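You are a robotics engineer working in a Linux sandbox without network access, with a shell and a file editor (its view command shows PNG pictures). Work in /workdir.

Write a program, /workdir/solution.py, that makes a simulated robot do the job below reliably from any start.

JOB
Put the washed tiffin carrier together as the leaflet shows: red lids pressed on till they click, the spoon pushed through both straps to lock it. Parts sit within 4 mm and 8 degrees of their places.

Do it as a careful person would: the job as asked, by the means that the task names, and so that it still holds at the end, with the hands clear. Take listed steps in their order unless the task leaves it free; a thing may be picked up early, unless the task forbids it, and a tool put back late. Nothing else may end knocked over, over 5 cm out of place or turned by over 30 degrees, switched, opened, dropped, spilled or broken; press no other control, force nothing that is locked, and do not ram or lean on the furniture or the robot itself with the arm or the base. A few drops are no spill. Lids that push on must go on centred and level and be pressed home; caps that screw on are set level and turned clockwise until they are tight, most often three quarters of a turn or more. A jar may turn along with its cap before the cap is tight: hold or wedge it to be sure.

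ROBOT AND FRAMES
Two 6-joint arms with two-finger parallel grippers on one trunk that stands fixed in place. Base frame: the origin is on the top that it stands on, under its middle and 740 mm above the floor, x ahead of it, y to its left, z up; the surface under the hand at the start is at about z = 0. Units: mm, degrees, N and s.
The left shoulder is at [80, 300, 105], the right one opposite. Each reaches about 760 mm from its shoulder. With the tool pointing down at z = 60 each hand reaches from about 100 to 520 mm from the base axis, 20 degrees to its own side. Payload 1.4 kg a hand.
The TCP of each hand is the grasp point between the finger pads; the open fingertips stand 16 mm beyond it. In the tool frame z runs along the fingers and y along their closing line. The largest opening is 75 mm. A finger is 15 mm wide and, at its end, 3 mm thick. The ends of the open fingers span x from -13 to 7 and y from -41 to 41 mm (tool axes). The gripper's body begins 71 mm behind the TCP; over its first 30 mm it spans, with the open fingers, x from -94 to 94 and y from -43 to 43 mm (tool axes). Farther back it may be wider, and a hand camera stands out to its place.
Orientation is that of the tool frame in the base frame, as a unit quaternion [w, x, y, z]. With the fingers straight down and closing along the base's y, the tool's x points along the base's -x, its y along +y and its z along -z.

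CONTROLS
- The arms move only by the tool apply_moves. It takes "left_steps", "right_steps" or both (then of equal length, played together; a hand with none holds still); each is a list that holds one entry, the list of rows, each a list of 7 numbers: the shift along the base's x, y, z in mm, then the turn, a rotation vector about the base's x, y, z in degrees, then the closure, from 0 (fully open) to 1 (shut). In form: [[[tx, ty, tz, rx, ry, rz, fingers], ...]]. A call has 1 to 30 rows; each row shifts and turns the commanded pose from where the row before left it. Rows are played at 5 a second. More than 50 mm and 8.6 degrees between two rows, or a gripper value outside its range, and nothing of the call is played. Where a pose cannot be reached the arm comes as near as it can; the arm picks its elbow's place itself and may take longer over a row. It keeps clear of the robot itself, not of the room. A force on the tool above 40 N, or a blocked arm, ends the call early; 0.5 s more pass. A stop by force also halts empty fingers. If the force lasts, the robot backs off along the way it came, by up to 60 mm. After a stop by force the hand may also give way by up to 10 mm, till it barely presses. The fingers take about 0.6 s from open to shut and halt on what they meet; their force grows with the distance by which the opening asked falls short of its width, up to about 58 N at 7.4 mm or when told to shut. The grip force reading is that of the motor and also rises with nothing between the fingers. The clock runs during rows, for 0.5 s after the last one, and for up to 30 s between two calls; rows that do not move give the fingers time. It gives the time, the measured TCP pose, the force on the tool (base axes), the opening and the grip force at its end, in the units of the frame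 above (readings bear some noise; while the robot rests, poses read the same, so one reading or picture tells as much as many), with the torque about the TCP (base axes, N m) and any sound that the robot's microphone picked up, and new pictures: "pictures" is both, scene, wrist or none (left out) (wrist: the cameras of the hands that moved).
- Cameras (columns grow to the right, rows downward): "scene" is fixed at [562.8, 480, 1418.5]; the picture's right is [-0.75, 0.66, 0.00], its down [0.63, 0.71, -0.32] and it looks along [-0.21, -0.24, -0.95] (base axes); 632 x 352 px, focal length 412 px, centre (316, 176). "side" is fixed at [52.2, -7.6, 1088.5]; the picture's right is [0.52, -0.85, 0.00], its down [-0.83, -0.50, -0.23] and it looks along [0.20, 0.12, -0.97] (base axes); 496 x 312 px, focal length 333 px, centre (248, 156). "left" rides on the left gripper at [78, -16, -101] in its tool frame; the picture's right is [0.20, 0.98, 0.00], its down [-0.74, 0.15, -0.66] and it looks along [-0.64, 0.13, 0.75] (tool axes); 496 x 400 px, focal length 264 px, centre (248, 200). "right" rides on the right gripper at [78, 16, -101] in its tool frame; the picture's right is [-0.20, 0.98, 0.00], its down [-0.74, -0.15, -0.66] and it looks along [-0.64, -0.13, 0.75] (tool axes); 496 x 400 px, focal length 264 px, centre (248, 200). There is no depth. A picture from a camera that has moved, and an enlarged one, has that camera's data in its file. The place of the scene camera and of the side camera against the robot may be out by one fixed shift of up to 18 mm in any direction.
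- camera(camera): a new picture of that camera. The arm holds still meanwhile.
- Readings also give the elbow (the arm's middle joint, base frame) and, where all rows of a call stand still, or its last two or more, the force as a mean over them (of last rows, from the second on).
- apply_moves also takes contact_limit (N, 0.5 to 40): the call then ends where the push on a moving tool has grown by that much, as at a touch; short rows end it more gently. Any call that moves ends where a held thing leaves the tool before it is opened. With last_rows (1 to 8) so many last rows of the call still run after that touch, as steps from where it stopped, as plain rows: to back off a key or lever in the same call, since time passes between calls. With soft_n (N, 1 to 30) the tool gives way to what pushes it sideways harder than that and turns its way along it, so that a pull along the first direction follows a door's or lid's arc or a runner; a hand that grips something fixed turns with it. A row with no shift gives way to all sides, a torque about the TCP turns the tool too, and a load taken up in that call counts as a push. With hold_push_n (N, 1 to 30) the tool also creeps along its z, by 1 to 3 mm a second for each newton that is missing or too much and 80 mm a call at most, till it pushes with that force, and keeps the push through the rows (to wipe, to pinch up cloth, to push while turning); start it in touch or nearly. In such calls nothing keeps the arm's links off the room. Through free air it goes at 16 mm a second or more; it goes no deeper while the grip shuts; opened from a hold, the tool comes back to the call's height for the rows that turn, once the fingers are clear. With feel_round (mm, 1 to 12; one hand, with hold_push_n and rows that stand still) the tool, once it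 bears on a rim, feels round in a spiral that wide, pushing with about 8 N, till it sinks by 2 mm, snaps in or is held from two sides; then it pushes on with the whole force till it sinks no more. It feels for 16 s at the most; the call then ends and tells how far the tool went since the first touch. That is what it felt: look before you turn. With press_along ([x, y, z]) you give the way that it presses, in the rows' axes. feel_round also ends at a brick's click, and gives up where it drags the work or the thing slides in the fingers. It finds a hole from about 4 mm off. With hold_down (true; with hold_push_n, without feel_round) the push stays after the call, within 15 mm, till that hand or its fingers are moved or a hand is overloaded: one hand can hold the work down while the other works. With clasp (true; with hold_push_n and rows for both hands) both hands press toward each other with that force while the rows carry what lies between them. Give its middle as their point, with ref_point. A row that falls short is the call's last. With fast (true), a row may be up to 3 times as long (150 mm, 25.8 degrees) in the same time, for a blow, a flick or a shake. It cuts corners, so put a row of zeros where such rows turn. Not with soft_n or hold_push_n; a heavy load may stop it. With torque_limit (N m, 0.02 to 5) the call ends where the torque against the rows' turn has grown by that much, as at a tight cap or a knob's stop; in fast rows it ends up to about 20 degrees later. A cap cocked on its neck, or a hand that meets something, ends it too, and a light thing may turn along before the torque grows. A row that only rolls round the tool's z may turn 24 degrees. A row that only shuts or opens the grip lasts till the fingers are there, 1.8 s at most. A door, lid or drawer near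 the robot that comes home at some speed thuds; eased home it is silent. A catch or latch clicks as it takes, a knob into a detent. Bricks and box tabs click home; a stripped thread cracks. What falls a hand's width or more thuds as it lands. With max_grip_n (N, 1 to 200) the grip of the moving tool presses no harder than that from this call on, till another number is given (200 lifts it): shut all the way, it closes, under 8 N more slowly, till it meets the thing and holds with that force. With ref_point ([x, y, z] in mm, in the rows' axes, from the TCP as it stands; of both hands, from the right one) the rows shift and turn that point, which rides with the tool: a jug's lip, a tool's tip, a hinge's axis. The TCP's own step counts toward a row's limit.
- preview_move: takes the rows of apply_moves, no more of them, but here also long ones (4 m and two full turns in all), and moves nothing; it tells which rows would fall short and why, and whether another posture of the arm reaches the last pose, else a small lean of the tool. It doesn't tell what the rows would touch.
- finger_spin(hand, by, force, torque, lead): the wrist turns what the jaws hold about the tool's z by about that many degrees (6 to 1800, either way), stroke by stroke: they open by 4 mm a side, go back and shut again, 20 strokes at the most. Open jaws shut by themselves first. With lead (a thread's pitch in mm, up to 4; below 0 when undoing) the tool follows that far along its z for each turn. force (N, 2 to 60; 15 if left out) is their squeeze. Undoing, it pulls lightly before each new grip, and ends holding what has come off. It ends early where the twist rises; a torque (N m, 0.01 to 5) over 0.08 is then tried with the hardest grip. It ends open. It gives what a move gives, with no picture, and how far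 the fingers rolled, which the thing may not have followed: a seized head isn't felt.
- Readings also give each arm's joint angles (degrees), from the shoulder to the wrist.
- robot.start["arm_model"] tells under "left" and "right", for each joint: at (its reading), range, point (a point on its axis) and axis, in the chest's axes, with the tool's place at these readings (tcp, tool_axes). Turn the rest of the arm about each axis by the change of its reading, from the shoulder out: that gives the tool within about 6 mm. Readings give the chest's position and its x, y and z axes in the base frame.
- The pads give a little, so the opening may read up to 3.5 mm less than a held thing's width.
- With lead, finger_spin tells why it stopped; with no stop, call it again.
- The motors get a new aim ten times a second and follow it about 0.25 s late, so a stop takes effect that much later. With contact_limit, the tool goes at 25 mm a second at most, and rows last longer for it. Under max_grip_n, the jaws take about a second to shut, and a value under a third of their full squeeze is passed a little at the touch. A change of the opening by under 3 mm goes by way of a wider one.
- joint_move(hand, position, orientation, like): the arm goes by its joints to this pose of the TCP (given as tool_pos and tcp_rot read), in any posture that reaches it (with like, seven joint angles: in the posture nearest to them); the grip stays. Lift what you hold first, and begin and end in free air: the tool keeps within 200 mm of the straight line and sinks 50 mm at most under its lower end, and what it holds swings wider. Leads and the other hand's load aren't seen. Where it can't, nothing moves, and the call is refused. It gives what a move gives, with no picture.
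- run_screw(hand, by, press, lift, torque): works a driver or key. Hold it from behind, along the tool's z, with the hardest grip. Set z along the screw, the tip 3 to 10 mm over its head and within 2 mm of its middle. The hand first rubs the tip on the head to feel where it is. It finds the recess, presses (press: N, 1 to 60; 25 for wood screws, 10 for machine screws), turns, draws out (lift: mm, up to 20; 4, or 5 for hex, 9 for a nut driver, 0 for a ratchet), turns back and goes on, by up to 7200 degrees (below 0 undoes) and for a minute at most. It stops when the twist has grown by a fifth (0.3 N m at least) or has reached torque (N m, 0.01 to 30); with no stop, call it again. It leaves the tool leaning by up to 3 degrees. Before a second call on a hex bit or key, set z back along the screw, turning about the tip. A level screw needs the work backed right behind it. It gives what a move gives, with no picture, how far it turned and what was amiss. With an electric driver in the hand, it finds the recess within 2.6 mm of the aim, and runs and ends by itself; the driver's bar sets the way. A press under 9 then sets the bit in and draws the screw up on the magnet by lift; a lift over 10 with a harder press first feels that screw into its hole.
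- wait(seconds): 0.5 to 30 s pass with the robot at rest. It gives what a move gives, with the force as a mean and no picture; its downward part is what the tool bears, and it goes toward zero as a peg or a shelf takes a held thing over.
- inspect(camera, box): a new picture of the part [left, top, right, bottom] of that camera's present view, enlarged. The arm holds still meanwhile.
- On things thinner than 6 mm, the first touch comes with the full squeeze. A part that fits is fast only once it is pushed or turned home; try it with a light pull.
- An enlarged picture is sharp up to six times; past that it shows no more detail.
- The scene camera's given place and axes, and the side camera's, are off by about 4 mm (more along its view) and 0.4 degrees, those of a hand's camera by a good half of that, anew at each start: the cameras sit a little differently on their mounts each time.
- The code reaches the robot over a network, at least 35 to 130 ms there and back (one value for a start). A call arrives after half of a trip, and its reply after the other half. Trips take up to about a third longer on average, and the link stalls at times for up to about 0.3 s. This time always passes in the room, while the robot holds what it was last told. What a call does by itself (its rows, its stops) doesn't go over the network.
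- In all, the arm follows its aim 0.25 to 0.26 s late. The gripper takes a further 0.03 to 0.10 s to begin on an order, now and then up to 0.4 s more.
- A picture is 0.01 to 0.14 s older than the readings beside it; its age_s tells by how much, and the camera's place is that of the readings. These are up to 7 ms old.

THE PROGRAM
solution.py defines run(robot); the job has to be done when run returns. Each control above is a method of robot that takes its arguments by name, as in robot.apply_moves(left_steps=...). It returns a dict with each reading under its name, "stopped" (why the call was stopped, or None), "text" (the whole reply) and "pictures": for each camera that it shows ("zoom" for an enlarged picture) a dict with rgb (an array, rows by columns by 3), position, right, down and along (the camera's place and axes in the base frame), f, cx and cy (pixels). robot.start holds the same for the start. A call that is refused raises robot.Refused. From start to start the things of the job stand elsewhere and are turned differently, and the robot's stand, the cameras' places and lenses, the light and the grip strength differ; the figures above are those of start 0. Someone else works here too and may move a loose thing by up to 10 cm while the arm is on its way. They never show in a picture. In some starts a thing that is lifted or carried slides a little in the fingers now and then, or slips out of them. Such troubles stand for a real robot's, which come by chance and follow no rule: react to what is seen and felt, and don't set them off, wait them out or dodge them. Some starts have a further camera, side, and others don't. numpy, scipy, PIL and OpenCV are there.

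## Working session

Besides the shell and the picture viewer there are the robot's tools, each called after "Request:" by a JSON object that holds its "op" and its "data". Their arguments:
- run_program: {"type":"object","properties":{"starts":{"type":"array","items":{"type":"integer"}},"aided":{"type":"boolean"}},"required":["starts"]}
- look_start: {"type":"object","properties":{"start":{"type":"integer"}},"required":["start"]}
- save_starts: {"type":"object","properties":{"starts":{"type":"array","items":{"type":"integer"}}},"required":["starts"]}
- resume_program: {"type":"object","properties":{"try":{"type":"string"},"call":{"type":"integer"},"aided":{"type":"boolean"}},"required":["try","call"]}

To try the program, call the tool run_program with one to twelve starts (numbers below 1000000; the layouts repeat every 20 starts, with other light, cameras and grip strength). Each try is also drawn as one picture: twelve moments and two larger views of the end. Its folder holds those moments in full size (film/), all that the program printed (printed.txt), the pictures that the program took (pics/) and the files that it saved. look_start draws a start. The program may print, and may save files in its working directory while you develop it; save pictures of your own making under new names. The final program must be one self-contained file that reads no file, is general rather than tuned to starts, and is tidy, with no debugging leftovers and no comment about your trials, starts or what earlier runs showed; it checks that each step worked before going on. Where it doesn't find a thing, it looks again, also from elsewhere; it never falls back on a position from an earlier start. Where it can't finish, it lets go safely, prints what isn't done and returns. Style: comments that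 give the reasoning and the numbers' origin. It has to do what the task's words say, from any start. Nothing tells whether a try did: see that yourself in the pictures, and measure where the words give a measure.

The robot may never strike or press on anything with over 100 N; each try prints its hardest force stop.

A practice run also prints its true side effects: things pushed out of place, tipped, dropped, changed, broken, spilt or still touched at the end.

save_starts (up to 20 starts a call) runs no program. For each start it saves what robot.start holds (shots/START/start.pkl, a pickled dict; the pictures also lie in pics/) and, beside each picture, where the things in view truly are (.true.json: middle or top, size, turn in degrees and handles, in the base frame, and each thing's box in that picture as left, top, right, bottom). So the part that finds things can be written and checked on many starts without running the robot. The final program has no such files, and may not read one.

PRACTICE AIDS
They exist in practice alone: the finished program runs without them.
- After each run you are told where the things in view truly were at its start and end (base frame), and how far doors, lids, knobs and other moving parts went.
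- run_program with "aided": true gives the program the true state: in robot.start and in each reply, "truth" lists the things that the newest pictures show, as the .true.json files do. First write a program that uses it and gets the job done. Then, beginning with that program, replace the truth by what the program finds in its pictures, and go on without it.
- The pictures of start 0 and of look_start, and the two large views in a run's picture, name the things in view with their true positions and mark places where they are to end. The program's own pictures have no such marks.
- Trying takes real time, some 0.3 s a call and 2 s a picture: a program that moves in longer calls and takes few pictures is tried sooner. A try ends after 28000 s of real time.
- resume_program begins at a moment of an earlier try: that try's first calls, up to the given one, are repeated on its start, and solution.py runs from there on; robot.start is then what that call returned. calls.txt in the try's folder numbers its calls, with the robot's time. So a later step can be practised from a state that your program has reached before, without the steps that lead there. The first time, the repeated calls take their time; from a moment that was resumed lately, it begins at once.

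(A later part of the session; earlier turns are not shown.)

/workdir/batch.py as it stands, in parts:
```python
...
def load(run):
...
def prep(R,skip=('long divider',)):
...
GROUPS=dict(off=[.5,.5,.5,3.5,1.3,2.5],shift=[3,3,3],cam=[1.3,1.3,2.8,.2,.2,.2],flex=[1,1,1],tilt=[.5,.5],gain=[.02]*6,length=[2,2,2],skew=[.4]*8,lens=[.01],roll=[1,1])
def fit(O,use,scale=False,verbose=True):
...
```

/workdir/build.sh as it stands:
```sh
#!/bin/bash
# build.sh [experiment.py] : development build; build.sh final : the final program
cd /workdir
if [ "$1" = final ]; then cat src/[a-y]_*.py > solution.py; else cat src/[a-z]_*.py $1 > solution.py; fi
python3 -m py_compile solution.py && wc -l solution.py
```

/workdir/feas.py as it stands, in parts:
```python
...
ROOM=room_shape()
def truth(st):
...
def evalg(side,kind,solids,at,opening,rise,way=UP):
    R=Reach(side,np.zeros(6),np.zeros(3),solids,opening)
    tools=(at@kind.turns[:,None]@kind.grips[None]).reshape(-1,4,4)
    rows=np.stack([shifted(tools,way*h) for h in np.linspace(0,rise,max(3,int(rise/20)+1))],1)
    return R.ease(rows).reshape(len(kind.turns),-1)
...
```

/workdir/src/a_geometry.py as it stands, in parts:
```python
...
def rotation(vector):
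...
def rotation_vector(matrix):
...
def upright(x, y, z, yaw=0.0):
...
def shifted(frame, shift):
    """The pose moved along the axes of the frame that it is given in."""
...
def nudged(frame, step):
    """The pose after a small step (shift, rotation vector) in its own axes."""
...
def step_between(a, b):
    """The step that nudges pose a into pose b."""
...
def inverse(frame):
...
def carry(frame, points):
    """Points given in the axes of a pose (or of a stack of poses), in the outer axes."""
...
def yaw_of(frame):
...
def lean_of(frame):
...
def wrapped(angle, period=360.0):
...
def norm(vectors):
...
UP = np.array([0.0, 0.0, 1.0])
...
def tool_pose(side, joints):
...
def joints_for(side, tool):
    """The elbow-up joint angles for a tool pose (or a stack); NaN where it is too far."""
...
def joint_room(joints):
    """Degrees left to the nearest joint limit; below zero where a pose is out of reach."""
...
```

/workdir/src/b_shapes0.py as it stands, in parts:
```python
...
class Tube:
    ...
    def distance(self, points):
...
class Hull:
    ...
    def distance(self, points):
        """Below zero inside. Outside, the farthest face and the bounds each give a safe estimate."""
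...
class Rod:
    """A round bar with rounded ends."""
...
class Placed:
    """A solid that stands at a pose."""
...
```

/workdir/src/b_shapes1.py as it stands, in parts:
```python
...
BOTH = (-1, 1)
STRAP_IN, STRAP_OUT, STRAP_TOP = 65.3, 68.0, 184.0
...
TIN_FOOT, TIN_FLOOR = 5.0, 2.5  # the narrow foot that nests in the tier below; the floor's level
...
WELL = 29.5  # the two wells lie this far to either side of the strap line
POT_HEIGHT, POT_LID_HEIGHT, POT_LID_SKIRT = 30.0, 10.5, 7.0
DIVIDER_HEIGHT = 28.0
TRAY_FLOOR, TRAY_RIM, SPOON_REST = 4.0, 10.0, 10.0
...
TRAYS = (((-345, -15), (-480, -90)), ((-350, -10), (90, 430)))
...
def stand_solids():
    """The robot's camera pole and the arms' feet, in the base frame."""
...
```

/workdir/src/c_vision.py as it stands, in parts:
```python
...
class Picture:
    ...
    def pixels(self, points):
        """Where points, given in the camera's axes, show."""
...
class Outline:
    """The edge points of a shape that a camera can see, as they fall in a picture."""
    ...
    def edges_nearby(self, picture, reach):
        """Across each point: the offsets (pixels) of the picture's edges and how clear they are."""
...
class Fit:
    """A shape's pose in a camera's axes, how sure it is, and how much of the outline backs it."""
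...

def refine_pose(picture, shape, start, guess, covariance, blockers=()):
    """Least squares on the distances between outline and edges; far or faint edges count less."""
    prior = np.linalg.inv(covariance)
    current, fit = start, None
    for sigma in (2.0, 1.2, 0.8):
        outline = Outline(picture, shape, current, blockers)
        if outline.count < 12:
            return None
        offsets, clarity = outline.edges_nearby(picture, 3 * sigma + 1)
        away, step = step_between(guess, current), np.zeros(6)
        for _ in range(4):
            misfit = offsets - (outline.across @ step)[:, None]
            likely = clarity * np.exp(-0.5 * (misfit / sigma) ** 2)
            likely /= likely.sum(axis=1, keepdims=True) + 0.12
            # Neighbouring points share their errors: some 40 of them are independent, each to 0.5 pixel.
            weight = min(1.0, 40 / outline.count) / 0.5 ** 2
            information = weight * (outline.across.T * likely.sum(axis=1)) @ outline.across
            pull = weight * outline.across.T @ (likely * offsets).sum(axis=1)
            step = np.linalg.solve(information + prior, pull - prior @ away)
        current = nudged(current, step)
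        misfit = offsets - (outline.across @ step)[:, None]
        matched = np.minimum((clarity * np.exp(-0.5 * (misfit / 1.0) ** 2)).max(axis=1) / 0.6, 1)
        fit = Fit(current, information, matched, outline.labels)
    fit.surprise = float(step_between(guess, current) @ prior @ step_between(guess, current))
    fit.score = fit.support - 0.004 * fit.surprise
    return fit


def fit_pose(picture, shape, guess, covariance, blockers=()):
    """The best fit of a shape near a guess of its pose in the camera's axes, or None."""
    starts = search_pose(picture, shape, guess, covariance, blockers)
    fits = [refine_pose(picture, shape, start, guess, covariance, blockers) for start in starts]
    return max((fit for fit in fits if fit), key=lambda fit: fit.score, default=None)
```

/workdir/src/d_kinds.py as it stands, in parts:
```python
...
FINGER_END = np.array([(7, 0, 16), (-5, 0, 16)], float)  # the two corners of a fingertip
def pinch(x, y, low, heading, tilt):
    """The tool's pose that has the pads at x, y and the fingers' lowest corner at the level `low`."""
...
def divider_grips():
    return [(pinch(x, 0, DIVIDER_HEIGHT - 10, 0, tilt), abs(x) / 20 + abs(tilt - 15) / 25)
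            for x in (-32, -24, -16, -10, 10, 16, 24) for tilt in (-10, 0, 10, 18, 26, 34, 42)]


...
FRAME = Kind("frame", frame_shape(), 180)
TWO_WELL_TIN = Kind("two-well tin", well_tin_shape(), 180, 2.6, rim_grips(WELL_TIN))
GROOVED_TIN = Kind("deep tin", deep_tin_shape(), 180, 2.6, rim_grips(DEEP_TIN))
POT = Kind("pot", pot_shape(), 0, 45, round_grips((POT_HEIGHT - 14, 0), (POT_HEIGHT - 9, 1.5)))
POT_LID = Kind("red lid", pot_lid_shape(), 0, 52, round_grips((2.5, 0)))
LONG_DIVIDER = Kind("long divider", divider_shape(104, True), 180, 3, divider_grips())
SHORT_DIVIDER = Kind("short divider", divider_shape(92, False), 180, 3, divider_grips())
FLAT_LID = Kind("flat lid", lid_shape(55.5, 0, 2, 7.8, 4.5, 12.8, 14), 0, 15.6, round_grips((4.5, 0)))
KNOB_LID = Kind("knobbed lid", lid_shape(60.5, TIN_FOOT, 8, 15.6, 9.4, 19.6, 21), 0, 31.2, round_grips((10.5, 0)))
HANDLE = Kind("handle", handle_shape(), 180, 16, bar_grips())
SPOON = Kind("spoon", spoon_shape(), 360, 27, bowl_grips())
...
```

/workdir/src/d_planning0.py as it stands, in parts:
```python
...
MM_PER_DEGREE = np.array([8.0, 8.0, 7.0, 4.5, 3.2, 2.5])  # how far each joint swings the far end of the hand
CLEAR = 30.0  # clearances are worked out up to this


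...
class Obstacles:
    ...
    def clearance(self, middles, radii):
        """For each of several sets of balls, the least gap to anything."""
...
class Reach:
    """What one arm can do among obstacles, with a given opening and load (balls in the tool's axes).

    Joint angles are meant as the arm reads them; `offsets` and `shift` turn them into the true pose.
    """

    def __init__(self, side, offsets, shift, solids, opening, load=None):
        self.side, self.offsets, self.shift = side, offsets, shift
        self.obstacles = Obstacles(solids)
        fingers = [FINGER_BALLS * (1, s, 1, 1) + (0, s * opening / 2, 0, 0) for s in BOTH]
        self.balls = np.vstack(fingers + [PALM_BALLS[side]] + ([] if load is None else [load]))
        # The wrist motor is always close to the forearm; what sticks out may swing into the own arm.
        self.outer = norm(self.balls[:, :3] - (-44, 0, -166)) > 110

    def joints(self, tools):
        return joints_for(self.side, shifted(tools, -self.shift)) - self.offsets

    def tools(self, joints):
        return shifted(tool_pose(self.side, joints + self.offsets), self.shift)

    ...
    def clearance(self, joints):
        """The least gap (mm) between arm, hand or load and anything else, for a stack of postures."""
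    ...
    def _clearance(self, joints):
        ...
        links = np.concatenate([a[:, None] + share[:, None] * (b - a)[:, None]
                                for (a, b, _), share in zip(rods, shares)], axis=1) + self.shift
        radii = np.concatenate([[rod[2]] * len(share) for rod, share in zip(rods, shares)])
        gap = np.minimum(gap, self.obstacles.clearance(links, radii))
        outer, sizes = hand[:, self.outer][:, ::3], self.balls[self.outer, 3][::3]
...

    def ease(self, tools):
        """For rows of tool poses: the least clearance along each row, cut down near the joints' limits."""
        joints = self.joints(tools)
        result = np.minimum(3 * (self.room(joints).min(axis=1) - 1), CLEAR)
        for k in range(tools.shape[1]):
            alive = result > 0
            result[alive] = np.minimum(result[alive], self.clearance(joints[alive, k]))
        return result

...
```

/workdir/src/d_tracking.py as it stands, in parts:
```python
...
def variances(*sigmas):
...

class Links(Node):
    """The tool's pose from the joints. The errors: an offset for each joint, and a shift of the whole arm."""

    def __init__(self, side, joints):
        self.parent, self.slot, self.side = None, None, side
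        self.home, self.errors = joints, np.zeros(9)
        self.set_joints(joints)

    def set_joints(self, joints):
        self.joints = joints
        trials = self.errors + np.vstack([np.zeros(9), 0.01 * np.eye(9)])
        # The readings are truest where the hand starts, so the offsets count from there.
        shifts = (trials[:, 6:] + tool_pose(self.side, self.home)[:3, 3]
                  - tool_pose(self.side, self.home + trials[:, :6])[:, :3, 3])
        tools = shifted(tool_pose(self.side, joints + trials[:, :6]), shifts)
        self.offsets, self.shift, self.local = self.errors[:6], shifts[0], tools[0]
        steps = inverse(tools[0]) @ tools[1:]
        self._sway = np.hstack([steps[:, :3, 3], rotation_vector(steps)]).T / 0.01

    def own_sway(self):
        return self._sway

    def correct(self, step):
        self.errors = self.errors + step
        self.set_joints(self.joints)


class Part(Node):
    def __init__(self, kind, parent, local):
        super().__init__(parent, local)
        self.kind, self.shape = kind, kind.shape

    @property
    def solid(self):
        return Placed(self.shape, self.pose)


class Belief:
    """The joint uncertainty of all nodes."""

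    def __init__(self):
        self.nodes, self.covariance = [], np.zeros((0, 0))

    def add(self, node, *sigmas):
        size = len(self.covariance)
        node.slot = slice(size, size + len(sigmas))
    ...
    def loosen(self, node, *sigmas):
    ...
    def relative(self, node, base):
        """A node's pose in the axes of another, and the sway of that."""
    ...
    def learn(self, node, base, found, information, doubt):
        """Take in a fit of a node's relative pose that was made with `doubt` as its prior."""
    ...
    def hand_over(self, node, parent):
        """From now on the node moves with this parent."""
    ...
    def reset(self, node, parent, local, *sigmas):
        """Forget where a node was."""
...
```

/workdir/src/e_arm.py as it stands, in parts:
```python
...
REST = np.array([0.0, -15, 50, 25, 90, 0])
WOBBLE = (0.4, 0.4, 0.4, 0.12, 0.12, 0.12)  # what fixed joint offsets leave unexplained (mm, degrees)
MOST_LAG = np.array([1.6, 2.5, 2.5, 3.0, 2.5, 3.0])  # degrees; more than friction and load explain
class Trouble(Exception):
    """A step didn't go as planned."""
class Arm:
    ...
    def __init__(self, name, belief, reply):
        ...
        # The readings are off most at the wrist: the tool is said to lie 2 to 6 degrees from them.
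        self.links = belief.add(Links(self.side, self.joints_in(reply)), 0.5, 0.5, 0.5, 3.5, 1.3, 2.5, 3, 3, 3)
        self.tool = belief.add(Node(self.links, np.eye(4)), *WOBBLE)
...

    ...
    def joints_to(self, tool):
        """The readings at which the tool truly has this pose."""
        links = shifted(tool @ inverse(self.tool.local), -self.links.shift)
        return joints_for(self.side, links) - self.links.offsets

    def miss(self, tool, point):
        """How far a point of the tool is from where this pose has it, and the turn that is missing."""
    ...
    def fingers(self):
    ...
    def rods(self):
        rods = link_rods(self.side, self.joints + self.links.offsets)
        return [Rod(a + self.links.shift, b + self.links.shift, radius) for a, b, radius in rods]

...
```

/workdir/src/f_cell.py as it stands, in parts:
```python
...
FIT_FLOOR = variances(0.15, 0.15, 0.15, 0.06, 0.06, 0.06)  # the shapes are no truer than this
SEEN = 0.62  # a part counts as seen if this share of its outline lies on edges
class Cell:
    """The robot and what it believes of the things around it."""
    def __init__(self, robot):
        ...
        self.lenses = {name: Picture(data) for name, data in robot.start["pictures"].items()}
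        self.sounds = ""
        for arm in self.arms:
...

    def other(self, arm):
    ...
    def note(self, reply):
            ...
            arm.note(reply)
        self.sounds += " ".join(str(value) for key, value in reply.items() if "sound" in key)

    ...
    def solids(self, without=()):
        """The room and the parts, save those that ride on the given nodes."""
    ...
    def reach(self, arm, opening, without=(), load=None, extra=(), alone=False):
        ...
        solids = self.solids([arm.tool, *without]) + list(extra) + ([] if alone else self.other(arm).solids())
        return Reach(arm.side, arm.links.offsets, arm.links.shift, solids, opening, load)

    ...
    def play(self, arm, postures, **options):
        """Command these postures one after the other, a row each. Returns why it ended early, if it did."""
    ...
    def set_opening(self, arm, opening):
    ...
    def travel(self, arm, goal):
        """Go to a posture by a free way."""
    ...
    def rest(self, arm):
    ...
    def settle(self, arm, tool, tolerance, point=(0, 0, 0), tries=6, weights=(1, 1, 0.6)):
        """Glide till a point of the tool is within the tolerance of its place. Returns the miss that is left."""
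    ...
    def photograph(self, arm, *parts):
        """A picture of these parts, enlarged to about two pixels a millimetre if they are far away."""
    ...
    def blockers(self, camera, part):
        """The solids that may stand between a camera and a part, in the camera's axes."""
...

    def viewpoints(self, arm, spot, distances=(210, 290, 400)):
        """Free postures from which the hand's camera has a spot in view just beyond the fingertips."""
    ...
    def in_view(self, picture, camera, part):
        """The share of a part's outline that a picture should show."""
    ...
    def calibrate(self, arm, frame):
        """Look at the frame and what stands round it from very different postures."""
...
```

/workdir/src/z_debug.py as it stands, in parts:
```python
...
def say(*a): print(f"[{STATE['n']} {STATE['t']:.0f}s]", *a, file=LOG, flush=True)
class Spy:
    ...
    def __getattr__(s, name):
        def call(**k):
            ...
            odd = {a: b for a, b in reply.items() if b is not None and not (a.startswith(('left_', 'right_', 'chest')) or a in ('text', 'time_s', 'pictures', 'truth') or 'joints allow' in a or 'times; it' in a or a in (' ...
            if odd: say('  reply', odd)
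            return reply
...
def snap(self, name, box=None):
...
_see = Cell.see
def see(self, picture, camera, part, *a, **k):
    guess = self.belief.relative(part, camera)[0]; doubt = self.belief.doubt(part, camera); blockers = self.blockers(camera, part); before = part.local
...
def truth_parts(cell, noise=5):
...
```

```bash
cd /workdir && cat > tmp/b2.py <<'E'
import sys; sys.path.insert(0,'/workdir')
from batch import *
O=prep(load('011_start3')); B=['off','shift','cam','tilt']
GROUPS['tilt']=[1,1]; GROUPS['shift']=[5,5,5]
for use in (['gain'],['length'],['skew'],['lens'],['flex','roll'],['length','skew','gain','flex','roll'],[]): D,v=fit(O,B+use,True)
for o,e,d in D:
    if (e**2).sum()>22: print(o['n'],o['cam'],o['kind'],round((e**2).sum()),d)
E
python3 tmp/b2.py
```

```text
['tilt', 'gain'] scale True cost 789 median chi2 11.6 mean 15.7
    off[-0.42  0.69 -1.51  1.86 -0.45  1.97] shift[ 0.33  1.2  -4.66] cam[-0.86  0.67 -4.12 -0.07  0.06  0.1 ] tilt[-0.15 -0.61] gain[ 0.52  0.7   0.58 -0.34  0.22  0.15]
    off[-0.57  0.83  0.56  2.38 -2.25  0.49] shift[ 1.06 -2.68 -3.69] cam[-1.78 -1.39 -5.79 -0.08 -0.04  0.08] tilt[ 0.13 -1.11] gain[ 0.16  0.1  -0.04 -0.22 -0.43 -0.04]
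    scale% {'deep tin': 0.08, 'flat lid': -0.91, 'frame': -0.46, 'handle': 0.25, 'knobbed lid': -0.4, 'pot': 0.92, 'red lid': 2.59, 'short divider': 0.45, 'two-well tin': -0.34}
['tilt', 'length'] scale True cost 798 median chi2 11.0 mean 16.1
    off[-0.34  0.64 -0.86  1.24 -0.44  1.91] shift[-0.97  1.25 -6.91] cam[-1.01 -0.19 -3.53 -0.09  0.08  0.13] tilt[-0.18 -0.61] length[ 1.86  1.27 -1.51]
    off[-0.49  0.88  0.62  2.24 -2.25  0.56] shift[ 1.33 -2.55 -4.39] cam[-1.58  0.22 -6.88  0.01 -0.09  0.03] tilt[ 0.11 -1.08] length[-0.23 -0.02  0.72]
    scale% {'deep tin': -0.02, 'flat lid': -1.02, 'frame': -0.58, 'handle': 0.25, 'knobbed lid': -0.51, 'pot': 0.89, 'red lid': 2.53, 'short divider': 0.35, 'two-well tin': -0.36}
['tilt', 'skew'] scale True cost 788 median chi2 11.4 mean 16.2
    off[-0.05  0.59 -0.87  1.43  0.26  2.02] shift[-1.02  0.83 -5.73] cam[-0.82  1.34 -3.99 -0.03  0.03  0.07] tilt[-0.21 -0.68] skew[-0.15 -0.09  0.21 -0.01 -0.37  0.03 -0.16  0.  ]
    off[-0.26  0.93  0.49  2.43 -2.24  0.55] shift[ 1.21 -1.15 -4.68] cam[-1.7  -0.42 -6.23  0.05 -0.08  0.05] tilt[ 0.13 -1.12] skew[-0.08 -0.05 -0.28 -0.06  0.1   0.03 -0.14  0.  ]
    scale% {'deep tin': 0.45, 'flat lid': -0.48, 'frame': -0.25, 'handle': 0.27, 'knobbed lid': -0.28, 'pot': 1.04, 'red lid': 2.61, 'short divider': 0.49, 'two-well tin': 0.02}
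['tilt', 'lens'] scale True cost 824 median chi2 13.0 mean 17.0
    off[-0.31  0.47 -0.91  1.4  -0.45  1.9 ] shift[-0.56  0.99 -4.72] cam[-1.1   0.97 -1.58 -0.09  0.07  0.12] tilt[-0.28 -0.56] lens[1.07]
    off[-0.51  1.    0.4   2.38 -2.24  0.52] shift[ 1.41 -2.18 -5.65] cam[-1.61  0.3  -5.93 -0.01 -0.06  0.06] tilt[ 0.11 -1.1 ] lens[0.31]
    scale% {'deep tin': 0.21, 'flat lid': -0.93, 'frame': -0.44, 'handle': 0.14, 'knobbed lid': -0.2, 'pot': 0.97, 'red lid': 2.53, 'short divider': 0.43, 'two-well tin': 0.12}
['tilt', 'flex', 'roll'] scale True cost 785 median chi2 11.3 mean 15.9
    off[-0.35  0.3  -1.    1.29 -0.45  1.87] shift[ 0.07  1.11 -3.13] cam[-0.93  0.76 -3.35 -0.07  0.04  0.08] tilt[-0.22 -0.54] flex[0.15 0.21 0.26] roll[ 0.04 -0.02]
    off[-0.55  0.71  0.18  2.38 -2.28  0.48] shift[ 2.   -2.24 -1.21] cam[-1.56 -1.62 -5.04 -0.11 -0.05  0.06] tilt[ 0.14 -1.13] flex[0.15 0.35 0.07] roll[ 0.49 -0.97]
    scale% {'deep tin': 0.59, 'flat lid': -0.38, 'frame': -0.2, 'handle': 0.28, 'knobbed lid': 0.23, 'pot': 1.12, 'red lid': 2.7, 'short divider': 0.66, 'two-well tin': 0.19}
['tilt', 'length', 'skew', 'gain', 'flex', 'roll'] scale True cost 689 median chi2 10.5 mean 12.9
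    off[-0.12 -0.19 -0.59  1.23  0.47  1.98] shift[-1.58  2.05 -1.76] cam[-0.46 -0.33 -3.69 -0.02 -0.04 -0.01] tilt[-0.06 -0.86] length[2.2  1.21 0.1 ] skew[-0.2  -0.26  0.23 -0.21 -0.36  0.18 -0.11  0.  ] gain[ 0.37 -1.    0.1  -0.25 -0.36  0.03] flex[ 0.84 -0.02  0.08] roll[ 0.28 -0.09]
    off[-0.38  0.58  0.45  2.25 -2.1   0.48] shift[ 2.47 -2.25 -0.48] cam[-1.4  -0.01 -6.1  -0.05 -0.03  0.07] tilt[ 0.1  -1.06] length[-1.13 -1.14  1.88] skew[-0.01  0.07 -0.16  0.12  0.03  0.03 -0.05  0.  ] gain[ 0.27  0.38  0.4   0.39  3.25 -0.1 ] flex[0.1  0.19 0.48] roll[ 2.39 -0.13]
    scale% {'deep tin': 0.08, 'flat lid': -0.27, 'frame': -0.48, 'handle': 0.27, 'knobbed lid': -0.62, 'pot': 0.87, 'red lid': 2.5, 'short divider': 0.46, 'two-well tin': -0.57}
['tilt'] scale True cost 839 median chi2 12.6 mean 17.6
    off[-0.28  0.45 -1.04  1.54 -0.43  1.95] shift[-0.7   0.92 -4.76] cam[-1.1   1.16 -3.87 -0.08  0.09  0.13] tilt[-0.27 -0.53]
    off[-0.49  0.98  0.4   2.38 -2.23  0.53] shift[ 1.49 -2.12 -5.44] cam[-1.63  0.27 -6.55  0.02 -0.07  0.05] tilt[ 0.11 -1.1 ]
    scale% {'deep tin': 0.39, 'flat lid': -0.82, 'frame': -0.35, 'handle': 0.16, 'knobbed lid': -0.04, 'pot': 0.98, 'red lid': 2.56, 'short divider': 0.39, 'two-well tin': 0.05}
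4 left red lid 41 [16.86  4.53  8.28  0.36 -1.22 -1.19]
7 left red lid 24 [10.33  1.87  8.04 -0.06 -1.48 -0.34]
10 left red lid 23 [15.74  4.2   8.56  0.01 -1.24 -0.16]
13 left frame 23 [ 0.12 -0.04  0.89 -0.1  -0.43 -0.09]
13 left red lid 48 [16.99  4.32 10.11  0.09 -1.06 -0.26]
20 left two-well tin 122 [ 1.59  0.72  0.22  0.54 -0.23  0.04]
26 left deep tin 29 [-1.96  0.15  0.71 -0.28  0.18  0.38]
32 left deep tin 22 [-0.68 -1.52  1.42 -0.07 -0.22  0.21]
38 left deep tin 35 [ 0.49  0.8  -1.03  0.04 -0.06 -0.15]
69 right frame 53 [-0.44  1.49 -1.05  0.28 -0.23 -0.32]
69 right red lid 28 [ 0.32  0.98 -0.08  0.12  0.51 -0.22]
72 right frame 55 [-1.38  1.24 -0.18  0.27 -0.11  0.26]
78 right pot 34 [ 1.36 -7.72  3.76  0.66 -0.87  2.36]
78 right pot 67 [-7.43 -0.47  3.92 -0.57 -0.7   2.56]
87 right pot 33 [ 1.31 -0.02  0.03 -0.9  -0.64  2.36]
90 right short divider 37 [  3.43  -0.15 -10.76   0.95  -3.27  -0.1 ]
99 right pot 38 [-3.45 -5.31  1.58  0.75 -0.62  2.  ]
111 right short divider 24 [12.78  1.12  6.43 -1.91 -0.98  0.27]
```

```bash
cd /workdir && python3 - <<'E'
import re
def sub(f,a,b,n=1):
    s=open(f).read(); assert s.count(a)>=1,(f,a); open(f,'w').write(s.replace(a,b) if n==0 else s.replace(a,b,n))
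f='src/d_tracking.py'
s=open(f).read(); i=s.index('class Links'); j=s.index('class Part')
s=s[:i]+'''class Links(Node):
    """The tool's pose from the joints. The errors: six joint offsets, and the arm's shift and tilt on its foot."""

    def __init__(self, side, joints):
        self.parent, self.slot, self.side = None, None, side
        self.home, self.errors = joints, np.zeros(11)
        self.set_joints(joints)

    def set_joints(self, joints):
        self.joints = joints
        trials = self.errors + np.vstack([np.zeros(11), 0.01 * np.eye(11)])
        mounts = np.tile(np.eye(4), (len(trials), 1, 1))
        mounts[:, :3, :3] = rotation(np.pad(trials[:, 9:], ((0, 0), (0, 1))))
        # The readings are truest where the hand starts, so the shift counts from there.
        homes = mounts @ tool_pose(self.side, self.home + trials[:, :6])
        mounts = shifted(mounts, trials[:, 6:9] + tool_pose(self.side, self.home)[:3, 3] - homes[:, :3, 3])
        tools = mounts @ tool_pose(self.side, joints + trials[:, :6])
        self.offsets, self.mount, self.local = self.errors[:6], mounts[0], tools[0]
        steps = inverse(tools[0]) @ tools[1:]
        self._sway = np.hstack([steps[:, :3, 3], rotation_vector(steps)]).T / 0.01

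    def own_sway(self):
        return self._sway

    def correct(self, step):
        self.errors = self.errors + step
        self.set_joints(self.joints)


'''+s[j:]
open(f,'w').write(s)
f='src/d_planning0.py'
sub(f,'`offsets` and `shift` turn','`offsets` and `mount` turn')
sub(f,'def __init__(self, side, offsets, shift, solids, opening, load=None):\n        self.side, self.offsets, self.shift = side, offsets, shift','def __init__(self, side, offsets, mount, solids, opening, load=None):\n        self.side, self.offsets, self.mount = side, offsets, mount')
sub(f,'joints_for(self.side, shifted(tools, -self.shift))','joints_for(self.side, inverse(self.mount) @ tools)')
sub(f,'shifted(tool_pose(self.side, joints + self.offsets), self.shift)','self.mount @ tool_pose(self.side, joints + self.offsets)')
sub(f,'for (a, b, _), share in zip(rods, shares)], axis=1) + self.shift','for (a, b, _), share in zip(rods, shares)], axis=1)')
sub(f,'self.obstacles.clearance(links, radii)','self.obstacles.clearance(carry(self.mount, links), radii)')
sub(f,'''        result = np.minimum(3 * (self.room(joints).min(axis=1) - 1), CLEAR)
        for k in range(tools.shape[1]):
            alive = result > 0
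            result[alive] = np.minimum(result[alive], self.clearance(joints[alive, k]))
        return result''','''        room = self.room(joints).min(axis=1) - 1
        result = np.where(room > 0, np.minimum(3 * room, CLEAR), -np.inf)
        for k in range(tools.shape[1]):
            alive = result > HOPELESS
            result[alive] = np.minimum(result[alive], self.clearance(joints[alive, k]))
        return np.where(result > HOPELESS, result, -np.inf)''')
sub(f,'CLEAR = 30.0  # clearances are worked out up to this','CLEAR = 30.0  # clearances are worked out up to this\nHOPELESS = -3.0  # the balls stand out of the hand by 2 to 7 mm, so a slight overlap need not be a touch')
f='src/e_arm.py'
sub(f,'0.5, 0.5, 0.5, 3.5, 1.3, 2.5, 3, 3, 3)','0.6, 0.6, 0.6, 3.5, 1.6, 2.5, 3, 3, 3, 0.7, 0.7)')
sub(f,'WOBBLE = (0.4, 0.4, 0.4, 0.12, 0.12, 0.12)','WOBBLE = (0.5, 0.5, 0.5, 0.15, 0.15, 0.15)')
sub(f,'''        links = shifted(tool @ inverse(self.tool.local), -self.links.shift)
        return joints_for(self.side, links) - self.links.offsets''','''        return joints_for(self.side, inverse(self.links.mount) @ tool @ inverse(self.tool.local)) - self.links.offsets''')
sub(f,'Rod(a + self.links.shift, b + self.links.shift, radius)','Rod(*carry(self.links.mount, [a, b]), radius)')
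sub('src/f_cell.py','arm.links.shift','arm.links.mount')
sub('feas.py','np.zeros(6),np.zeros(3)','np.zeros(6),np.eye(4)')
f='src/c_vision.py'
s=open(f).read(); i=s.index('def refine_pose'); j=s.index('def fit_pose')
s=s[:i]+'''def refine_pose(picture, shape, start, guess, covariance, blockers=()):
    """Least squares on the distances between outline and edges; far or faint edges count less.

    Blur makes dark things look smaller and bright ones larger. So a seventh unknown lets the
    outline swell by a fraction of a pixel, lest that be taken for a change of distance.
    """
    prior = np.pad(np.linalg.inv(covariance), (0, 1))
    prior[6, 6] = 1 / 0.35 ** 2
    current, fit = start, None
    for sigma in (2.0, 1.2, 0.8):
        outline = Outline(picture, shape, current, blockers)
        if outline.count < 12:
            return None
        spokes = outline.pixels - outline.pixels.mean(axis=0)
        across = np.column_stack([outline.across, (outline.normals * spokes).sum(axis=1) / norm(spokes).mean()])
        offsets, clarity = outline.edges_nearby(picture, 3 * sigma + 1)
        away, step = np.append(step_between(guess, current), 0), np.zeros(7)
        for _ in range(4):
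            misfit = offsets - (across @ step)[:, None]
            likely = clarity * np.exp(-0.5 * (misfit / sigma) ** 2)
            likely /= likely.sum(axis=1, keepdims=True) + 0.12
            # Neighbouring points share their errors: some 30 of them are independent, each to 0.5 pixel.
            weight = min(1.0, 30 / outline.count) / 0.5 ** 2
            information = weight * (across.T * likely.sum(axis=1)) @ across
            pull = weight * across.T @ (likely * offsets).sum(axis=1)
            step = np.linalg.solve(information + prior, pull - prior @ away)
        current = nudged(current, step[:6])
        misfit = offsets - (across @ step)[:, None]
        matched = np.minimum((clarity * np.exp(-0.5 * (misfit / 1.0) ** 2)).max(axis=1) / 0.6, 1)
        swell = information[:6, 6]
        information = information[:6, :6] - np.outer(swell, swell) / (information[6, 6] + prior[6, 6])
        fit = Fit(current, information, matched, outline.labels)
    fit.surprise = float(step_between(guess, current) @ prior[:6, :6] @ step_between(guess, current))
    fit.score = fit.support - 0.004 * fit.surprise
    return fit


'''+s[j:]
open(f,'w').write(s)
E
time python3 feas.py 0; python3 - <<'E'
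import sys; sys.path.insert(0,'/workdir')
from feas import *
for st in range(20):
    room,things=truth(st); fixed=[Placed(s,room) for s in ROOM.solids]+stand_solids(); line=f'{st}:'
    for k,p in things:
        if k in (POT,POT_LID,FLAT_LID,HANDLE,SPOON):
            e=[evalg(side,k,fixed+[Placed(a.shape,b) for a,b in things if b is not p],shifted(p,UP*3),k.width+12,60).max() for side in (1,-1)]
            if max(e)<3.5: line+=f' {k.name}{p[:2,3]} L{e[0]:.1f} R{e[1]:.1f};'
    print(line)
E
```

```text
== start 0 [350. 150.] -90
two-well tin   | L place   8.9 x-12,y57,t28   pick  30.0 both   8.9 | R place  10.0 x35,y47,t44    pick  -inf both  -inf
pot            | L place   3.7 x0,y0,t38      pick  21.2 both   3.7 | R place   3.7 x0,y0,t38      pick  21.2 both   3.7
pot            | L place   2.5 x0,y0,t0       pick  21.2 both   3.6 | R place  -1.0 x0,y0,t30      pick  21.2 both  -1.0
red lid        | L place   0.2 x0,y0,t38      pick   2.7 both   0.2 | R place   0.2 x0,y0,t38      pick   2.7 both   0.2
red lid        | L place  -0.0 x0,y0,t20      pick   2.7 both   0.1 | R place  -1.4 x0,y0,t30      pick   2.7 both  -1.4
deep tin       | L place  12.7 x-12,y57,t36   pick  30.0 both  26.3 | R place  26.6 x24,y54,t44    pick  -inf both  -inf
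long divider   | L place  -inf x-32,y0,t-10   pick  -inf both  -inf | R place  -inf x-32,y0,t-10   pick  18.2 both  -inf
short divider  | L place   7.0 x-24,y0,t10    pick  18.2 both  -inf | R place  -inf x-32,y0,t-10   pick  18.2 both  -inf
flat lid       | L place   4.4 x0,y0,t20      pick   4.7 both   4.7 | R place   5.0 x0,y0,t46      pick   4.7 both   4.7
two-well tin   | L place   8.9 x-12,y57,t28   pick  30.0 both  26.7 | R place  10.0 x35,y47,t44    pick  -inf both  -inf
pot            | L place   3.9 x0,y0,t38      pick  -inf both  -inf | R place  -inf x0,y0,t-20     pick  20.2 both  -inf
pot            | L place   2.9 x0,y0,t10      pick  21.2 both  -1.0 | R place  -inf x0,y0,t-20     pick  21.2 both  -inf
red lid        | L place   3.2 x0,y0,t38      | R place  -inf x0,y0,t-20    
red lid        | L place   1.9 x0,y0,t10      | R place  -2.2 x0,y0,t38     
knobbed lid    | L place  18.4 x0,y0,t20      pick  10.7 both  10.7 | R place  15.2 x0,y0,t46      pick  -inf both  -inf
handle         | L place   7.3 x12,y0,t52     pick  -inf both  -inf | R place  30.0 x0,y0,t52      pick  30.0 both  30.0
spoon          | L place  -inf x82,y0,t-10    pick   0.8 both  -inf | R place   9.9 x82,y0,t26     pick   0.9 both   0.8
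spoon          | L place  -inf x82,y0,t-10    pick   0.8 both  -inf | R place  -inf x82,y0,t-10    pick   0.9 both  -inf
1.4 s
0: spoon[235. -90.] L3.0 R3.0;
1: spoon[235. -90.] L3.0 R3.0;
2: spoon[235. -90.] L3.0 R3.0;
3: spoon[235. -90.] L3.0 R3.0;
4: spoon[ 185. -240.] L-inf R1.0;
5: spoon[235. -90.] L3.0 R3.0;
6: spoon[235. -90.] L3.0 R3.0;
7: spoon[ 185. -240.] L-inf R1.0;
8: spoon[ 235. -110.] L3.0 R3.0;
9: spoon[ 185. -240.] L-inf R1.0;
10: spoon[235. -90.] L3.0 R3.0; red lid[ 648. -118.] L-inf R2.2;
11: spoon[235. -90.] L3.0 R3.0;
12: spoon[235. -90.] L3.0 R2.9;
13: spoon[235. -90.] L3.0 R3.0;
14: spoon[235. -90.] L3.0 R3.0;
15: spoon[235. -90.] L3.0 R3.0;
16: spoon[ 185. -240.] L-inf R1.0;
17: spoon[ 185. -240.] L-inf R-1.0;
18: spoon[235. -90.] L3.0 R3.0;
19: spoon[ 185. -240.] L-inf R1.0;
real	0m1.888s
user	0m3.022s
sys	0m0.088s
```

```bash
cd /workdir && python3 - <<'E'
def sub(f,a,b,n=1):
    s=open(f).read(); assert s.count(a)>=1,(f,a); open(f,'w').write(s.replace(a,b) if n==0 else s.replace(a,b,n))
f='src/f_cell.py'
s=open(f).read(); i=s.index('    def see(self'); j=s.index('    def viewpoints')
s=s[:i]+'''    def see(self, picture, camera, part, play=None, loose=None, enough=SEEN):
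        """Fit a part in a picture and learn from it. Returns the fit, or None if the part isn't there.

        If it doesn't fit well where it should be, it (or `loose`, on which it rides) may have
        shifted by `play` (six sigmas).
        """
        (guess, sway), blockers = self.belief.relative(part, camera), self.blockers(camera, part)
        doubt = self.belief.doubt(part, camera) + FIT_FLOOR
        fit = fit_pose(picture, part.shape, guess, doubt, blockers)
        if play is not None and not (fit and fit.support > 0.85 and fit.surprise < 10):
            sway = sway[:, (loose or part).slot]
            more = doubt + sway @ variances(*play) @ sway.T
            wider = fit_pose(picture, part.shape, guess, more, blockers)
            if wider and wider.support >= enough and (not fit or wider.score > fit.score + 0.03):
                self.belief.loosen(loose or part, *play)
                fit, doubt = wider, more
        if not fit or fit.support < enough or fit.surprise > 40:
            return None
        self.belief.learn(part, camera, fit.in_camera, fit.information, doubt)
        return fit

'''+s[j:]
open(f,'w').write(s)
sub(f,'''        self.sounds += " ".join(str(value) for key, value in reply.items() if "sound" in key)''','''        self.clicked = self.clicked or "click" in reply["text"]''')
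sub(f,'self.sounds = ""','self.clicked = False')
f='src/d_kinds.py'
sub(f,'''[(pinch(x, 0, DIVIDER_HEIGHT - 10, 0, tilt), abs(x) / 20 + abs(tilt - 15) / 25)
            for x in (-32, -24, -16, -10, 10, 16, 24) for tilt in (-10, 0, 10, 18, 26, 34, 42)]''','''[(pinch(x, 0, DIVIDER_HEIGHT - 10, 0, tilt), abs(x) / 20 + abs(tilt - 15) / 25)
            for x in (-38, -32, -26, -20, -14, 14, 24) for tilt in (-10, 0, 5, 10, 15, 20, 26, 34, 42)]''')
E
cat > src/g_handling.py <<'E'

# ======================================================================================
# Picking parts up and setting them down
# ======================================================================================

HOVER = 60.0  # from this far above a part, the hand's camera sees all of it
SPARE, LET_GO = 14.0, 6.0  # the opening beyond a part's width, to take it and to leave it
AMPLE = 8.0  # more clearance than this is no better
GUARD = 18.0  # N; ends a move at a touch, and is more than the joints' friction shows
BORNE = 7.0  # N; with this much more force a part is known to rest on something
# How far a part may have shifted unseen (sigmas in its own axes): pushed along the table, turned
# as the pads close on it, or slid in the fingers.
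PUSHED, PINCHED, SLID = (8, 8, 0, 0, 0, 8), (1.5, 1.5, 0.3, 1, 1, 3), (4, 4, 4, 7, 7, 7)


class Lost(Trouble):
    """A part isn't where it was believed to be."""


def levelled(frame):
    return upright(*frame[:3, 3], yaw_of(frame))


class Seat:
    """The place of a part: at `offset` in the axes of `base`, and turned by `yaw` against `guide`.

    The part comes down from `rise` above it. At the heights in `stops` it is about to enter
    something tight. It is let go `early` above the seat, and may end `room` off the middle.
    """

    def __init__(self, kind, base, offset, stops, room, rise=HOVER, guide=None, yaw=0.0, early=0.0):
        self.kind, self.base, self.offset, self.guide, self.yaw = kind, base, offset, guide or base, yaw
        self.stops, self.room, self.rise, self.early = stops, room, rise, early

    @property
    def pose(self):
        return upright(*carry(levelled(self.base.pose), self.offset), yaw_of(self.guide.pose) + self.yaw)

    def misfit(self, part):
        """How far a part is from the seat: sideways, in height, in lean and in turn."""
        shift = part.place - self.pose[:3, 3]
        turn = wrapped(yaw_of(part.pose) - yaw_of(self.pose), part.kind.period) if part.kind.period else 0.0
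        return norm(shift[:2]), shift[2], lean_of(part.pose), abs(turn)

    def holds(self, part):
        aside, height, lean, turn = self.misfit(part)
        return aside < self.room + 1.0 and abs(height) < 2.0 and lean < 3.0 and turn < 4.0


class Handling(Cell):
    """The cell with its ways to take and leave parts."""

    def rate(self, arm, tools, opening, low, high, without=(), extra=()):
        """The ease with which an arm comes down to each of these tool poses."""
        heights = np.linspace(low, high, max(3, int((high - low) / 20) + 1))
        rows = np.stack([shifted(tools.reshape(-1, 4, 4), height * UP) for height in heights], axis=1)
        return self.reach(arm, opening, without, extra=extra, alone=True).ease(rows).reshape(tools.shape[:-2])

    def rate_pick(self, arm, part, at=None):
        """Ease for each turn and grip. The fingertips may come close to the floor, so they are rated a little higher."""
        tools = levelled(part.pose if at is None else at) @ part.kind.turns[:, None] @ part.kind.grips
        return self.rate(arm, tools, part.kind.width + SPARE, 5, HOVER, [part])

    def rate_seat(self, arm, seat, grips, without=()):
        tools = seat.pose @ seat.kind.turns[:, None] @ grips
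        return self.rate(arm, tools, seat.kind.width + LET_GO, seat.early, seat.rise, without)

    def look(self, arm, part, play, loose=None):
        return self.see(self.photograph(arm, part), arm.camera, part, play, loose)

    def look_at_seat(self, arm, seat):
        """Update the held part and what it goes onto, from one picture."""
        part, footing = arm.held, seat.base.footing
        picture = self.photograph(arm, part, *([] if footing is self.room else [seat.base]))
        if not self.see(picture, arm.camera, part, SLID):
            raise Trouble(f"the {part.kind.name} isn't seen in the hand")
        if footing is not self.room:
            shown = [node for node in seat.base.lineage[::-1] if self.in_view(picture, arm.camera, node) > 0.2]
            if not any([self.see(picture, arm.camera, node, PUSHED, footing) for node in shown]):
                raise Lost(f"the {seat.base.kind.name} isn't where it was")

    def slide(self, arm, tool, start, end, point=(0, 0, 0), way=UP, stride=25.0):
        """Move along a line through a tool pose, from one distance to another, correcting as it goes."""
        for distance in np.linspace(start, end, int(abs(end - start) / stride + 0.999) + 1)[1:]:
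            if self.glide(arm, shifted(tool, distance * way), point=point, contact_limit=GUARD):
                return False
        return True

    def withdraw(self, arm, height):
        """Rise straight up, as far toward this height above the present place as the arm reaches."""
        here = arm.tool.pose
        heights = np.arange(0, height + 5, 5.0)
        within = joint_room(arm.joints_to(np.array([shifted(here, h * UP) for h in heights]))) > 1
        top = heights[max(np.argmin(np.append(within, False)) - 1, 0)]
        for step in np.linspace(0, top, int(top / 40) + 2)[1:]:
            ended = self.glide(arm, shifted(here, step * UP), stride=10)
            if ended:
                raise Trouble(f"the {arm.name} hand was stopped as it rose: {ended}")

    def pick(self, arm, part, grip):
        """Take a part; `grip` is the tool's pose in the part's axes."""
        def tool(height=0.0):
            return shifted(levelled(part.pose) @ grip, height * UP)

        self.rest(self.other(arm))
        self.travel(arm, arm.joints_to(tool(HOVER)))
        self.set_opening(arm, part.kind.width + SPARE)
        # Just above the part the fingers can't touch it yet, whatever the first look got wrong.
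        above = part.kind.height - carry(grip, FINGER_END)[:, 2].min() + 8
        for height, lower in ((HOVER, above), (above, 3)):
            if not self.look(arm, part, PUSHED, part.footing):
                raise Lost(f"the {part.kind.name} isn't where it was")
            self.settle(arm, tool(height), 2.5 if height == HOVER else 1.0)
            if not self.slide(arm, tool(), height, lower, stride=15):
                raise Trouble(f"the fingers met something on their way to the {part.kind.name}")
        self.settle(arm, tool(), 1.0, tries=3)
        self.set_opening(arm, 0)
        if not part.kind.width - 4 < arm.width < part.kind.width + 4 or arm.width < 0.8:
            raise Lost(f"the fingers closed to {arm.width:.1f} mm on the {part.kind.name}")
        self.belief.hand_over(part, arm.tool)
        self.belief.loosen(part, *PINCHED)
        arm.held = part
        self.withdraw(arm, HOVER)

    def touch_down(self, arm, tool, start, point):
        """Lower the held part in short steps till it is borne."""
        free = arm.force[2]
        for height in np.arange(start - 2, -4.1, -1.5):
            self.glide(arm, shifted(tool, height * UP), point=point)
            if arm.force[2] - free > BORNE and arm.miss(shifted(tool, height * UP), point)[0][2] < -0.5:
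                return

    def let_go(self, arm, base):
        part = arm.held
        self.belief.hand_over(part, None if base is self.room else base)
        arm.held = None
        self.set_opening(arm, max(arm.width, part.kind.width) + LET_GO)

    def place(self, arm, seat):
        """Bring the held part down to its seat and leave it there."""
        part = arm.held
        if not self.look(arm, part, SLID):
            raise Trouble(f"the {part.kind.name} isn't seen in the hand")
        eases = self.rate_seat(arm, seat, inverse(part.local)[None])[:, 0]
        if not np.isfinite(eases.max()):
            raise Trouble(f"the {part.kind.name} sits badly in the hand")
        turn = part.kind.turns[np.argmax(eases)]

        def tool(height=0.0):
            return shifted(seat.pose @ turn @ inverse(part.local), height * UP)

        self.rest(self.other(arm))
        self.travel(arm, arm.joints_to(tool(seat.rise)))
        height = seat.rise
        for stop in (seat.rise, *seat.stops):
            if not self.slide(arm, tool(), height, stop, part.local[:3, 3]):
                raise Trouble(f"the {part.kind.name} met something on its way down")
            height = stop
            self.look_at_seat(arm, seat)
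            self.settle(arm, tool(height), 2.0 if height == seat.rise else seat.room / 2.5, part.local[:3, 3])
        self.touch_down(arm, tool(seat.early), height - seat.early, part.local[:3, 3])
        self.look_at_seat(arm, seat)
        say("   placed", np.array(seat.misfit(part)))
        if part.kind is POT_LID:
            self.clicked = False
            for _ in range(8):
                self.play(arm, [joints_for(arm.side, shifted(tool_pose(arm.side, arm.aim), -1.5 * UP))])
                if self.clicked or arm.force[2] > 32:
                    break
            say("   pressed", self.clicked, np.array(seat.misfit(part)))
        self.play(arm, [joints_for(arm.side, shifted(tool_pose(arm.side, arm.aim), arm.force[2] / 5 * UP))])
        self.let_go(arm, seat.base)
        self.belief.reset(part, part.parent, seat.pose @ turn if part.parent is None else inverse(seat.base.pose) @ seat.pose @ turn,
                          seat.room / 2, seat.room / 2, 0.4, 0.3, 0.3, 1.0)
        self.withdraw(arm, min(seat.rise, HOVER))
        say("   after", bool(self.look(arm, part, SLID)), np.array(seat.misfit(part)))
        self.withdraw(arm, seat.rise - min(seat.rise, HOVER))

    # ---- choosing

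    def free_spots(self, part):
        """Level places with room round them, the best first."""
        spots = np.array([(x, y, 0.0) for x in range(130, 520, 20) for y in range(-260, 261, 20)])
        in_room, reach = carry(inverse(self.room.pose), spots), part.kind.radius + 6
        level = np.ones(len(spots), bool)
        for xs, ys in TRAYS:
            low, high = np.transpose([xs, ys])
            inside = np.minimum(in_room[:, :2] - low, high - in_room[:, :2]).min(axis=1)
            level &= np.abs(inside - 4) > reach
            spots[inside > 0, 2] = TRAY_FLOOR
        others = [other.solid for other in self.parts if other is not part]
        gaps = np.min([solid.distance(spots + height * UP) for height in (4, 25)
                       for solid in others + self.stand + [Placed(self.room.shape.solids[0], self.room.pose)]], axis=0) - reach
        worth = np.minimum(gaps, 70) - norm(spots[:, :2] - (280, 0)) / 6
        return spots[[k for k in np.argsort(-worth) if level[k] and gaps[k] > 12]]

    def relay(self, part, taker, wanted):
        """Stand a part where `taker` can get the grip that it wants (a worth for each grip)."""
        kind, best = part.kind, (-np.inf,)
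        picks = {arm: self.rate_pick(arm, part) for arm in self.arms}
        yaws = range(0, kind.period, 30) if kind.period else [0]
        for count, (spot, yaw) in enumerate(itertools.product(self.free_spots(part)[::2], yaws)):
            at = upright(*spot, yaw)
            loss = (np.minimum(self.rate_pick(taker, part, at).max(axis=0) - AMPLE, 0) + wanted).max() - wanted.max()
            for giver in self.arms if loss > -3 else ():
                eases = np.minimum(self.rate_pick(giver, part, at).max(axis=0), picks[giver].max(axis=0))
                worths = np.minimum(eases, AMPLE) - kind.costs + loss
                if worths.max() > best[0]:
                    best = (worths.max(), giver, int(np.argmax(worths)), at)
            if best[0] > AMPLE - 2 - count / 10:
                break
        if len(best) == 1:
            raise Trouble(f"no hand can take the {kind.name}")
        _, giver, grip, at = best
        say("relay", kind.name, giver.name, best[0], at[:3, 3], yaw_of(at), count)
        self.pick(giver, part, kind.turns[np.argmax(picks[giver][:, grip])] @ kind.grips[grip])
        at = inverse(self.room.pose) @ at
        self.place(giver, Seat(kind, self.room, at[:3, 3], (8,), 4.0, yaw=yaw_of(at)))

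    def fetch(self, seat, parts):
        """Take one of these parts with a hand and a grip that can also bring it to the seat."""
        kind = seat.kind
        for relays in range(3):
            wanted = {arm: np.minimum(self.rate_seat(arm, seat, kind.grips, parts if len(parts) == 1 else ()).max(axis=0), AMPLE)
                      - kind.costs for arm in self.arms}
            taker = max(self.arms, key=lambda arm: wanted[arm].max())
            if not np.isfinite(wanted[taker].max()):
                raise Trouble(f"no hand can bring the {kind.name} to its place")
            choices = []
            for part, arm in itertools.product(parts, self.arms):
                picks = self.rate_pick(arm, part)
                worths = np.minimum(wanted[arm], picks.max(axis=0) - kind.costs)
                grip = int(np.argmax(worths))
                turn = int(np.argmax(picks[:, grip]))
                choices.append((worths[grip] + picks[turn, grip] / 100, picks.max(), part, arm, kind.turns[turn] @ kind.grips[grip]))
            worth, _, part, arm, grip = max(choices, key=lambda choice: choice[0])
            say("fetch", kind.name, arm.name, "worth", worth, "wanted", taker.name, wanted[taker].max(), part.place, "tilt", 180 - lean_of(grip))
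            if worth > min(wanted[taker].max() - 1, 3) or (relays and np.isfinite(worth)):
                return self.pick(arm, part, grip) or arm
            self.relay(max(choices, key=lambda choice: choice[1])[2], taker, wanted[taker])
        raise Trouble(f"no good hold on the {kind.name}")
E
cat > src/i_job.py <<'E'

class Job(Handling):
    def put(self, seat):
        parts = [part for part in self.parts if part.kind is seat.kind and part.parent is None]
        arm = self.fetch(seat, parts)
        part = arm.held
        self.place(arm, seat)
        return part

    def put_tier(self, kind, below, frame, over=0.0):
        step = 4.0 if below is frame else below.kind.height - TIN_FOOT
        level = below.place[2] + step
        stops = (STRAP_TOP - level - (kind.height - 14) + 5, 9) if kind is not KNOB_LID else (9,)
        return self.put(Seat(kind, below, (0, 0, step), stops, 1.5, STRAP_TOP + 10 - level, frame))

    def fill(self, tin):
        pots = [self.put(Seat(POT, tin, (0, side * WELL, TIN_FLOOR), (8,), 2.2, 70)) for side in BOTH]
        for pot in pots:
            self.put(Seat(POT_LID, pot, (0, 0, POT_HEIGHT - POT_LID_SKIRT), (12,), 1.0))

    def assemble(self):
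        frame = next(part for part in self.parts if part.kind is FRAME)
        for arm in self.arms:
            self.rest(self.other(arm))
            self.calibrate(arm, frame)
        tin = self.put_tier(TWO_WELL_TIN, frame, frame)
        self.fill(tin)
        deep = self.put_tier(GROOVED_TIN, tin, frame)
        self.put(Seat(LONG_DIVIDER, deep, (0, 0, TIN_FLOOR), (33,), 0.7, 75, early=10))
        self.put(Seat(SHORT_DIVIDER, deep, (0, 0, TIN_FLOOR), (33,), 0.7, 75, yaw=90))
        self.put(Seat(FLAT_LID, deep, (0, 0, TIN_FLOOR + DIVIDER_HEIGHT), (32, 6), 1.9, 80))
        tin = self.put_tier(TWO_WELL_TIN, deep, frame)
        self.fill(tin)
        lid = self.put_tier(KNOB_LID, tin, frame)
        self.put(Seat(HANDLE, frame, (0, 0, 163), (26, 6), 1.6, 40))
E
python3 - <<'E'
def sub(f,a,b,n=1):
    s=open(f).read(); assert s.count(a)>=1,(f,a); open(f,'w').write(s.replace(a,b) if n==0 else s.replace(a,b,n))
sub('/workdir/src/d_tracking.py','''        return Placed(self.shape, self.pose)
''','''        return Placed(self.shape, self.pose)

    @property
    def lineage(self):
        """The part, and one after the other the parts that it stands on."""
        return [self] + (self.parent.lineage if isinstance(self.parent, Part) else [])

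    @property
    def footing(self):
        return self.lineage[-1]
''')
f='/workdir/src/z_debug.py'
sub(f,'''            if odd: say('  reply', odd)''','''            if odd: say('  reply', str(odd)[:300])''')
s=open(f).read()
s+='''def red_lids(cell):
    lens = cell.snap('scene'); rgb = lens.rgb.astype(int); m = ((rgb[..., 0] > 1.8 * rgb[..., 1:].max(2)) & (rgb[..., 0] > 50)).astype(np.uint8)
    n, _, st, cs = cv2.connectedComponentsWithStats(m); found = []
    for s_, c in zip(st[1:], cs[1:]):
        ray = lens.frame[:3, :3] @ [*((c - lens.centre) / lens.f), 1]; t = (12 - lens.frame[2, 3]) / ray[2]; p = lens.frame[:3, 3] + t * ray; area = s_[4] * (t / lens.f) ** 2
        if 600 < area < 3500 and -100 < p[0] < 720 and abs(p[1]) < 600: found.append(p)
    known = [p for p in cell.parts if p.kind is POT_LID]; d = np.mean([k.place - min(found, key=lambda p: norm(p - k.place)) for k in known], 0)
    for p in found:
        p = p + d
        if min(norm(p - k.place) for k in known) > 30:
            q = carry(inverse(cell.room.pose), p); z = 4 * any(x[0] < q[0] < x[1] and y[0] < q[1] < y[1] for x, y in TRAYS)
            cell.parts.append(cell.belief.add(Part(POT_LID, None, upright(p[0], p[1], z)), 10, 10, .2, .1, .1, .1)); say('extra lid', p, z)
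_glide = Cell.glide
def glide(self, arm, tool, stride=8.0, point=(0, 0, 0), **k):
    r = _glide(self, arm, tool, stride, point, **k); s, t = arm.miss(tool, point)
    say(f"    glide {arm.name[0]} z={carry(tool, point)[2]:.1f} miss", s, t, 'F', arm.force.round(0), f'w={arm.width}', r or ''); return r
Cell.glide = glide
def show_truth(cell, part):
    for x in cell.robot.truth or ():
        if norm(np.array(x['centre'][:2]) - part.place[:2]) < 12 and abs(x['foot_top_z'][0] - part.place[2]) < 8: say('   truth', x['name'], x['centre'], x['yaw'], x['tilt'], x['foot_top_z'], 'belief', part.place, round(yaw_of(part.pose), 1))
def traced(cls, name):
    plain = getattr(cls, name)
    def call(self, arm, *a, **k):
        say(name.upper(), arm.name, getattr(getattr(a[0], 'kind', None), 'name', '') if a else ''); part = arm.held
        r = plain(self, arm, *a, **k)
        if name == 'place': show_truth(self, part)
        if name == 'pick': say('   width', arm.width)
        return r
    setattr(cls, name, call)
for _n in ('pick', 'place'): traced(Handling, _n)
'''
open(f,'w').write(s)
E
cat > e9.py <<'E'
def run(robot):
    cell = Job(Spy(robot)); truth_parts(cell)
    try:
        for arm in cell.arms: cell.rest(arm)
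        red_lids(cell); cell.assemble()
    except Exception: say(traceback.format_exc()); print(traceback.format_exc()[-300:])
E
./build.sh e9.py
```

```text
1814 solution.py
```

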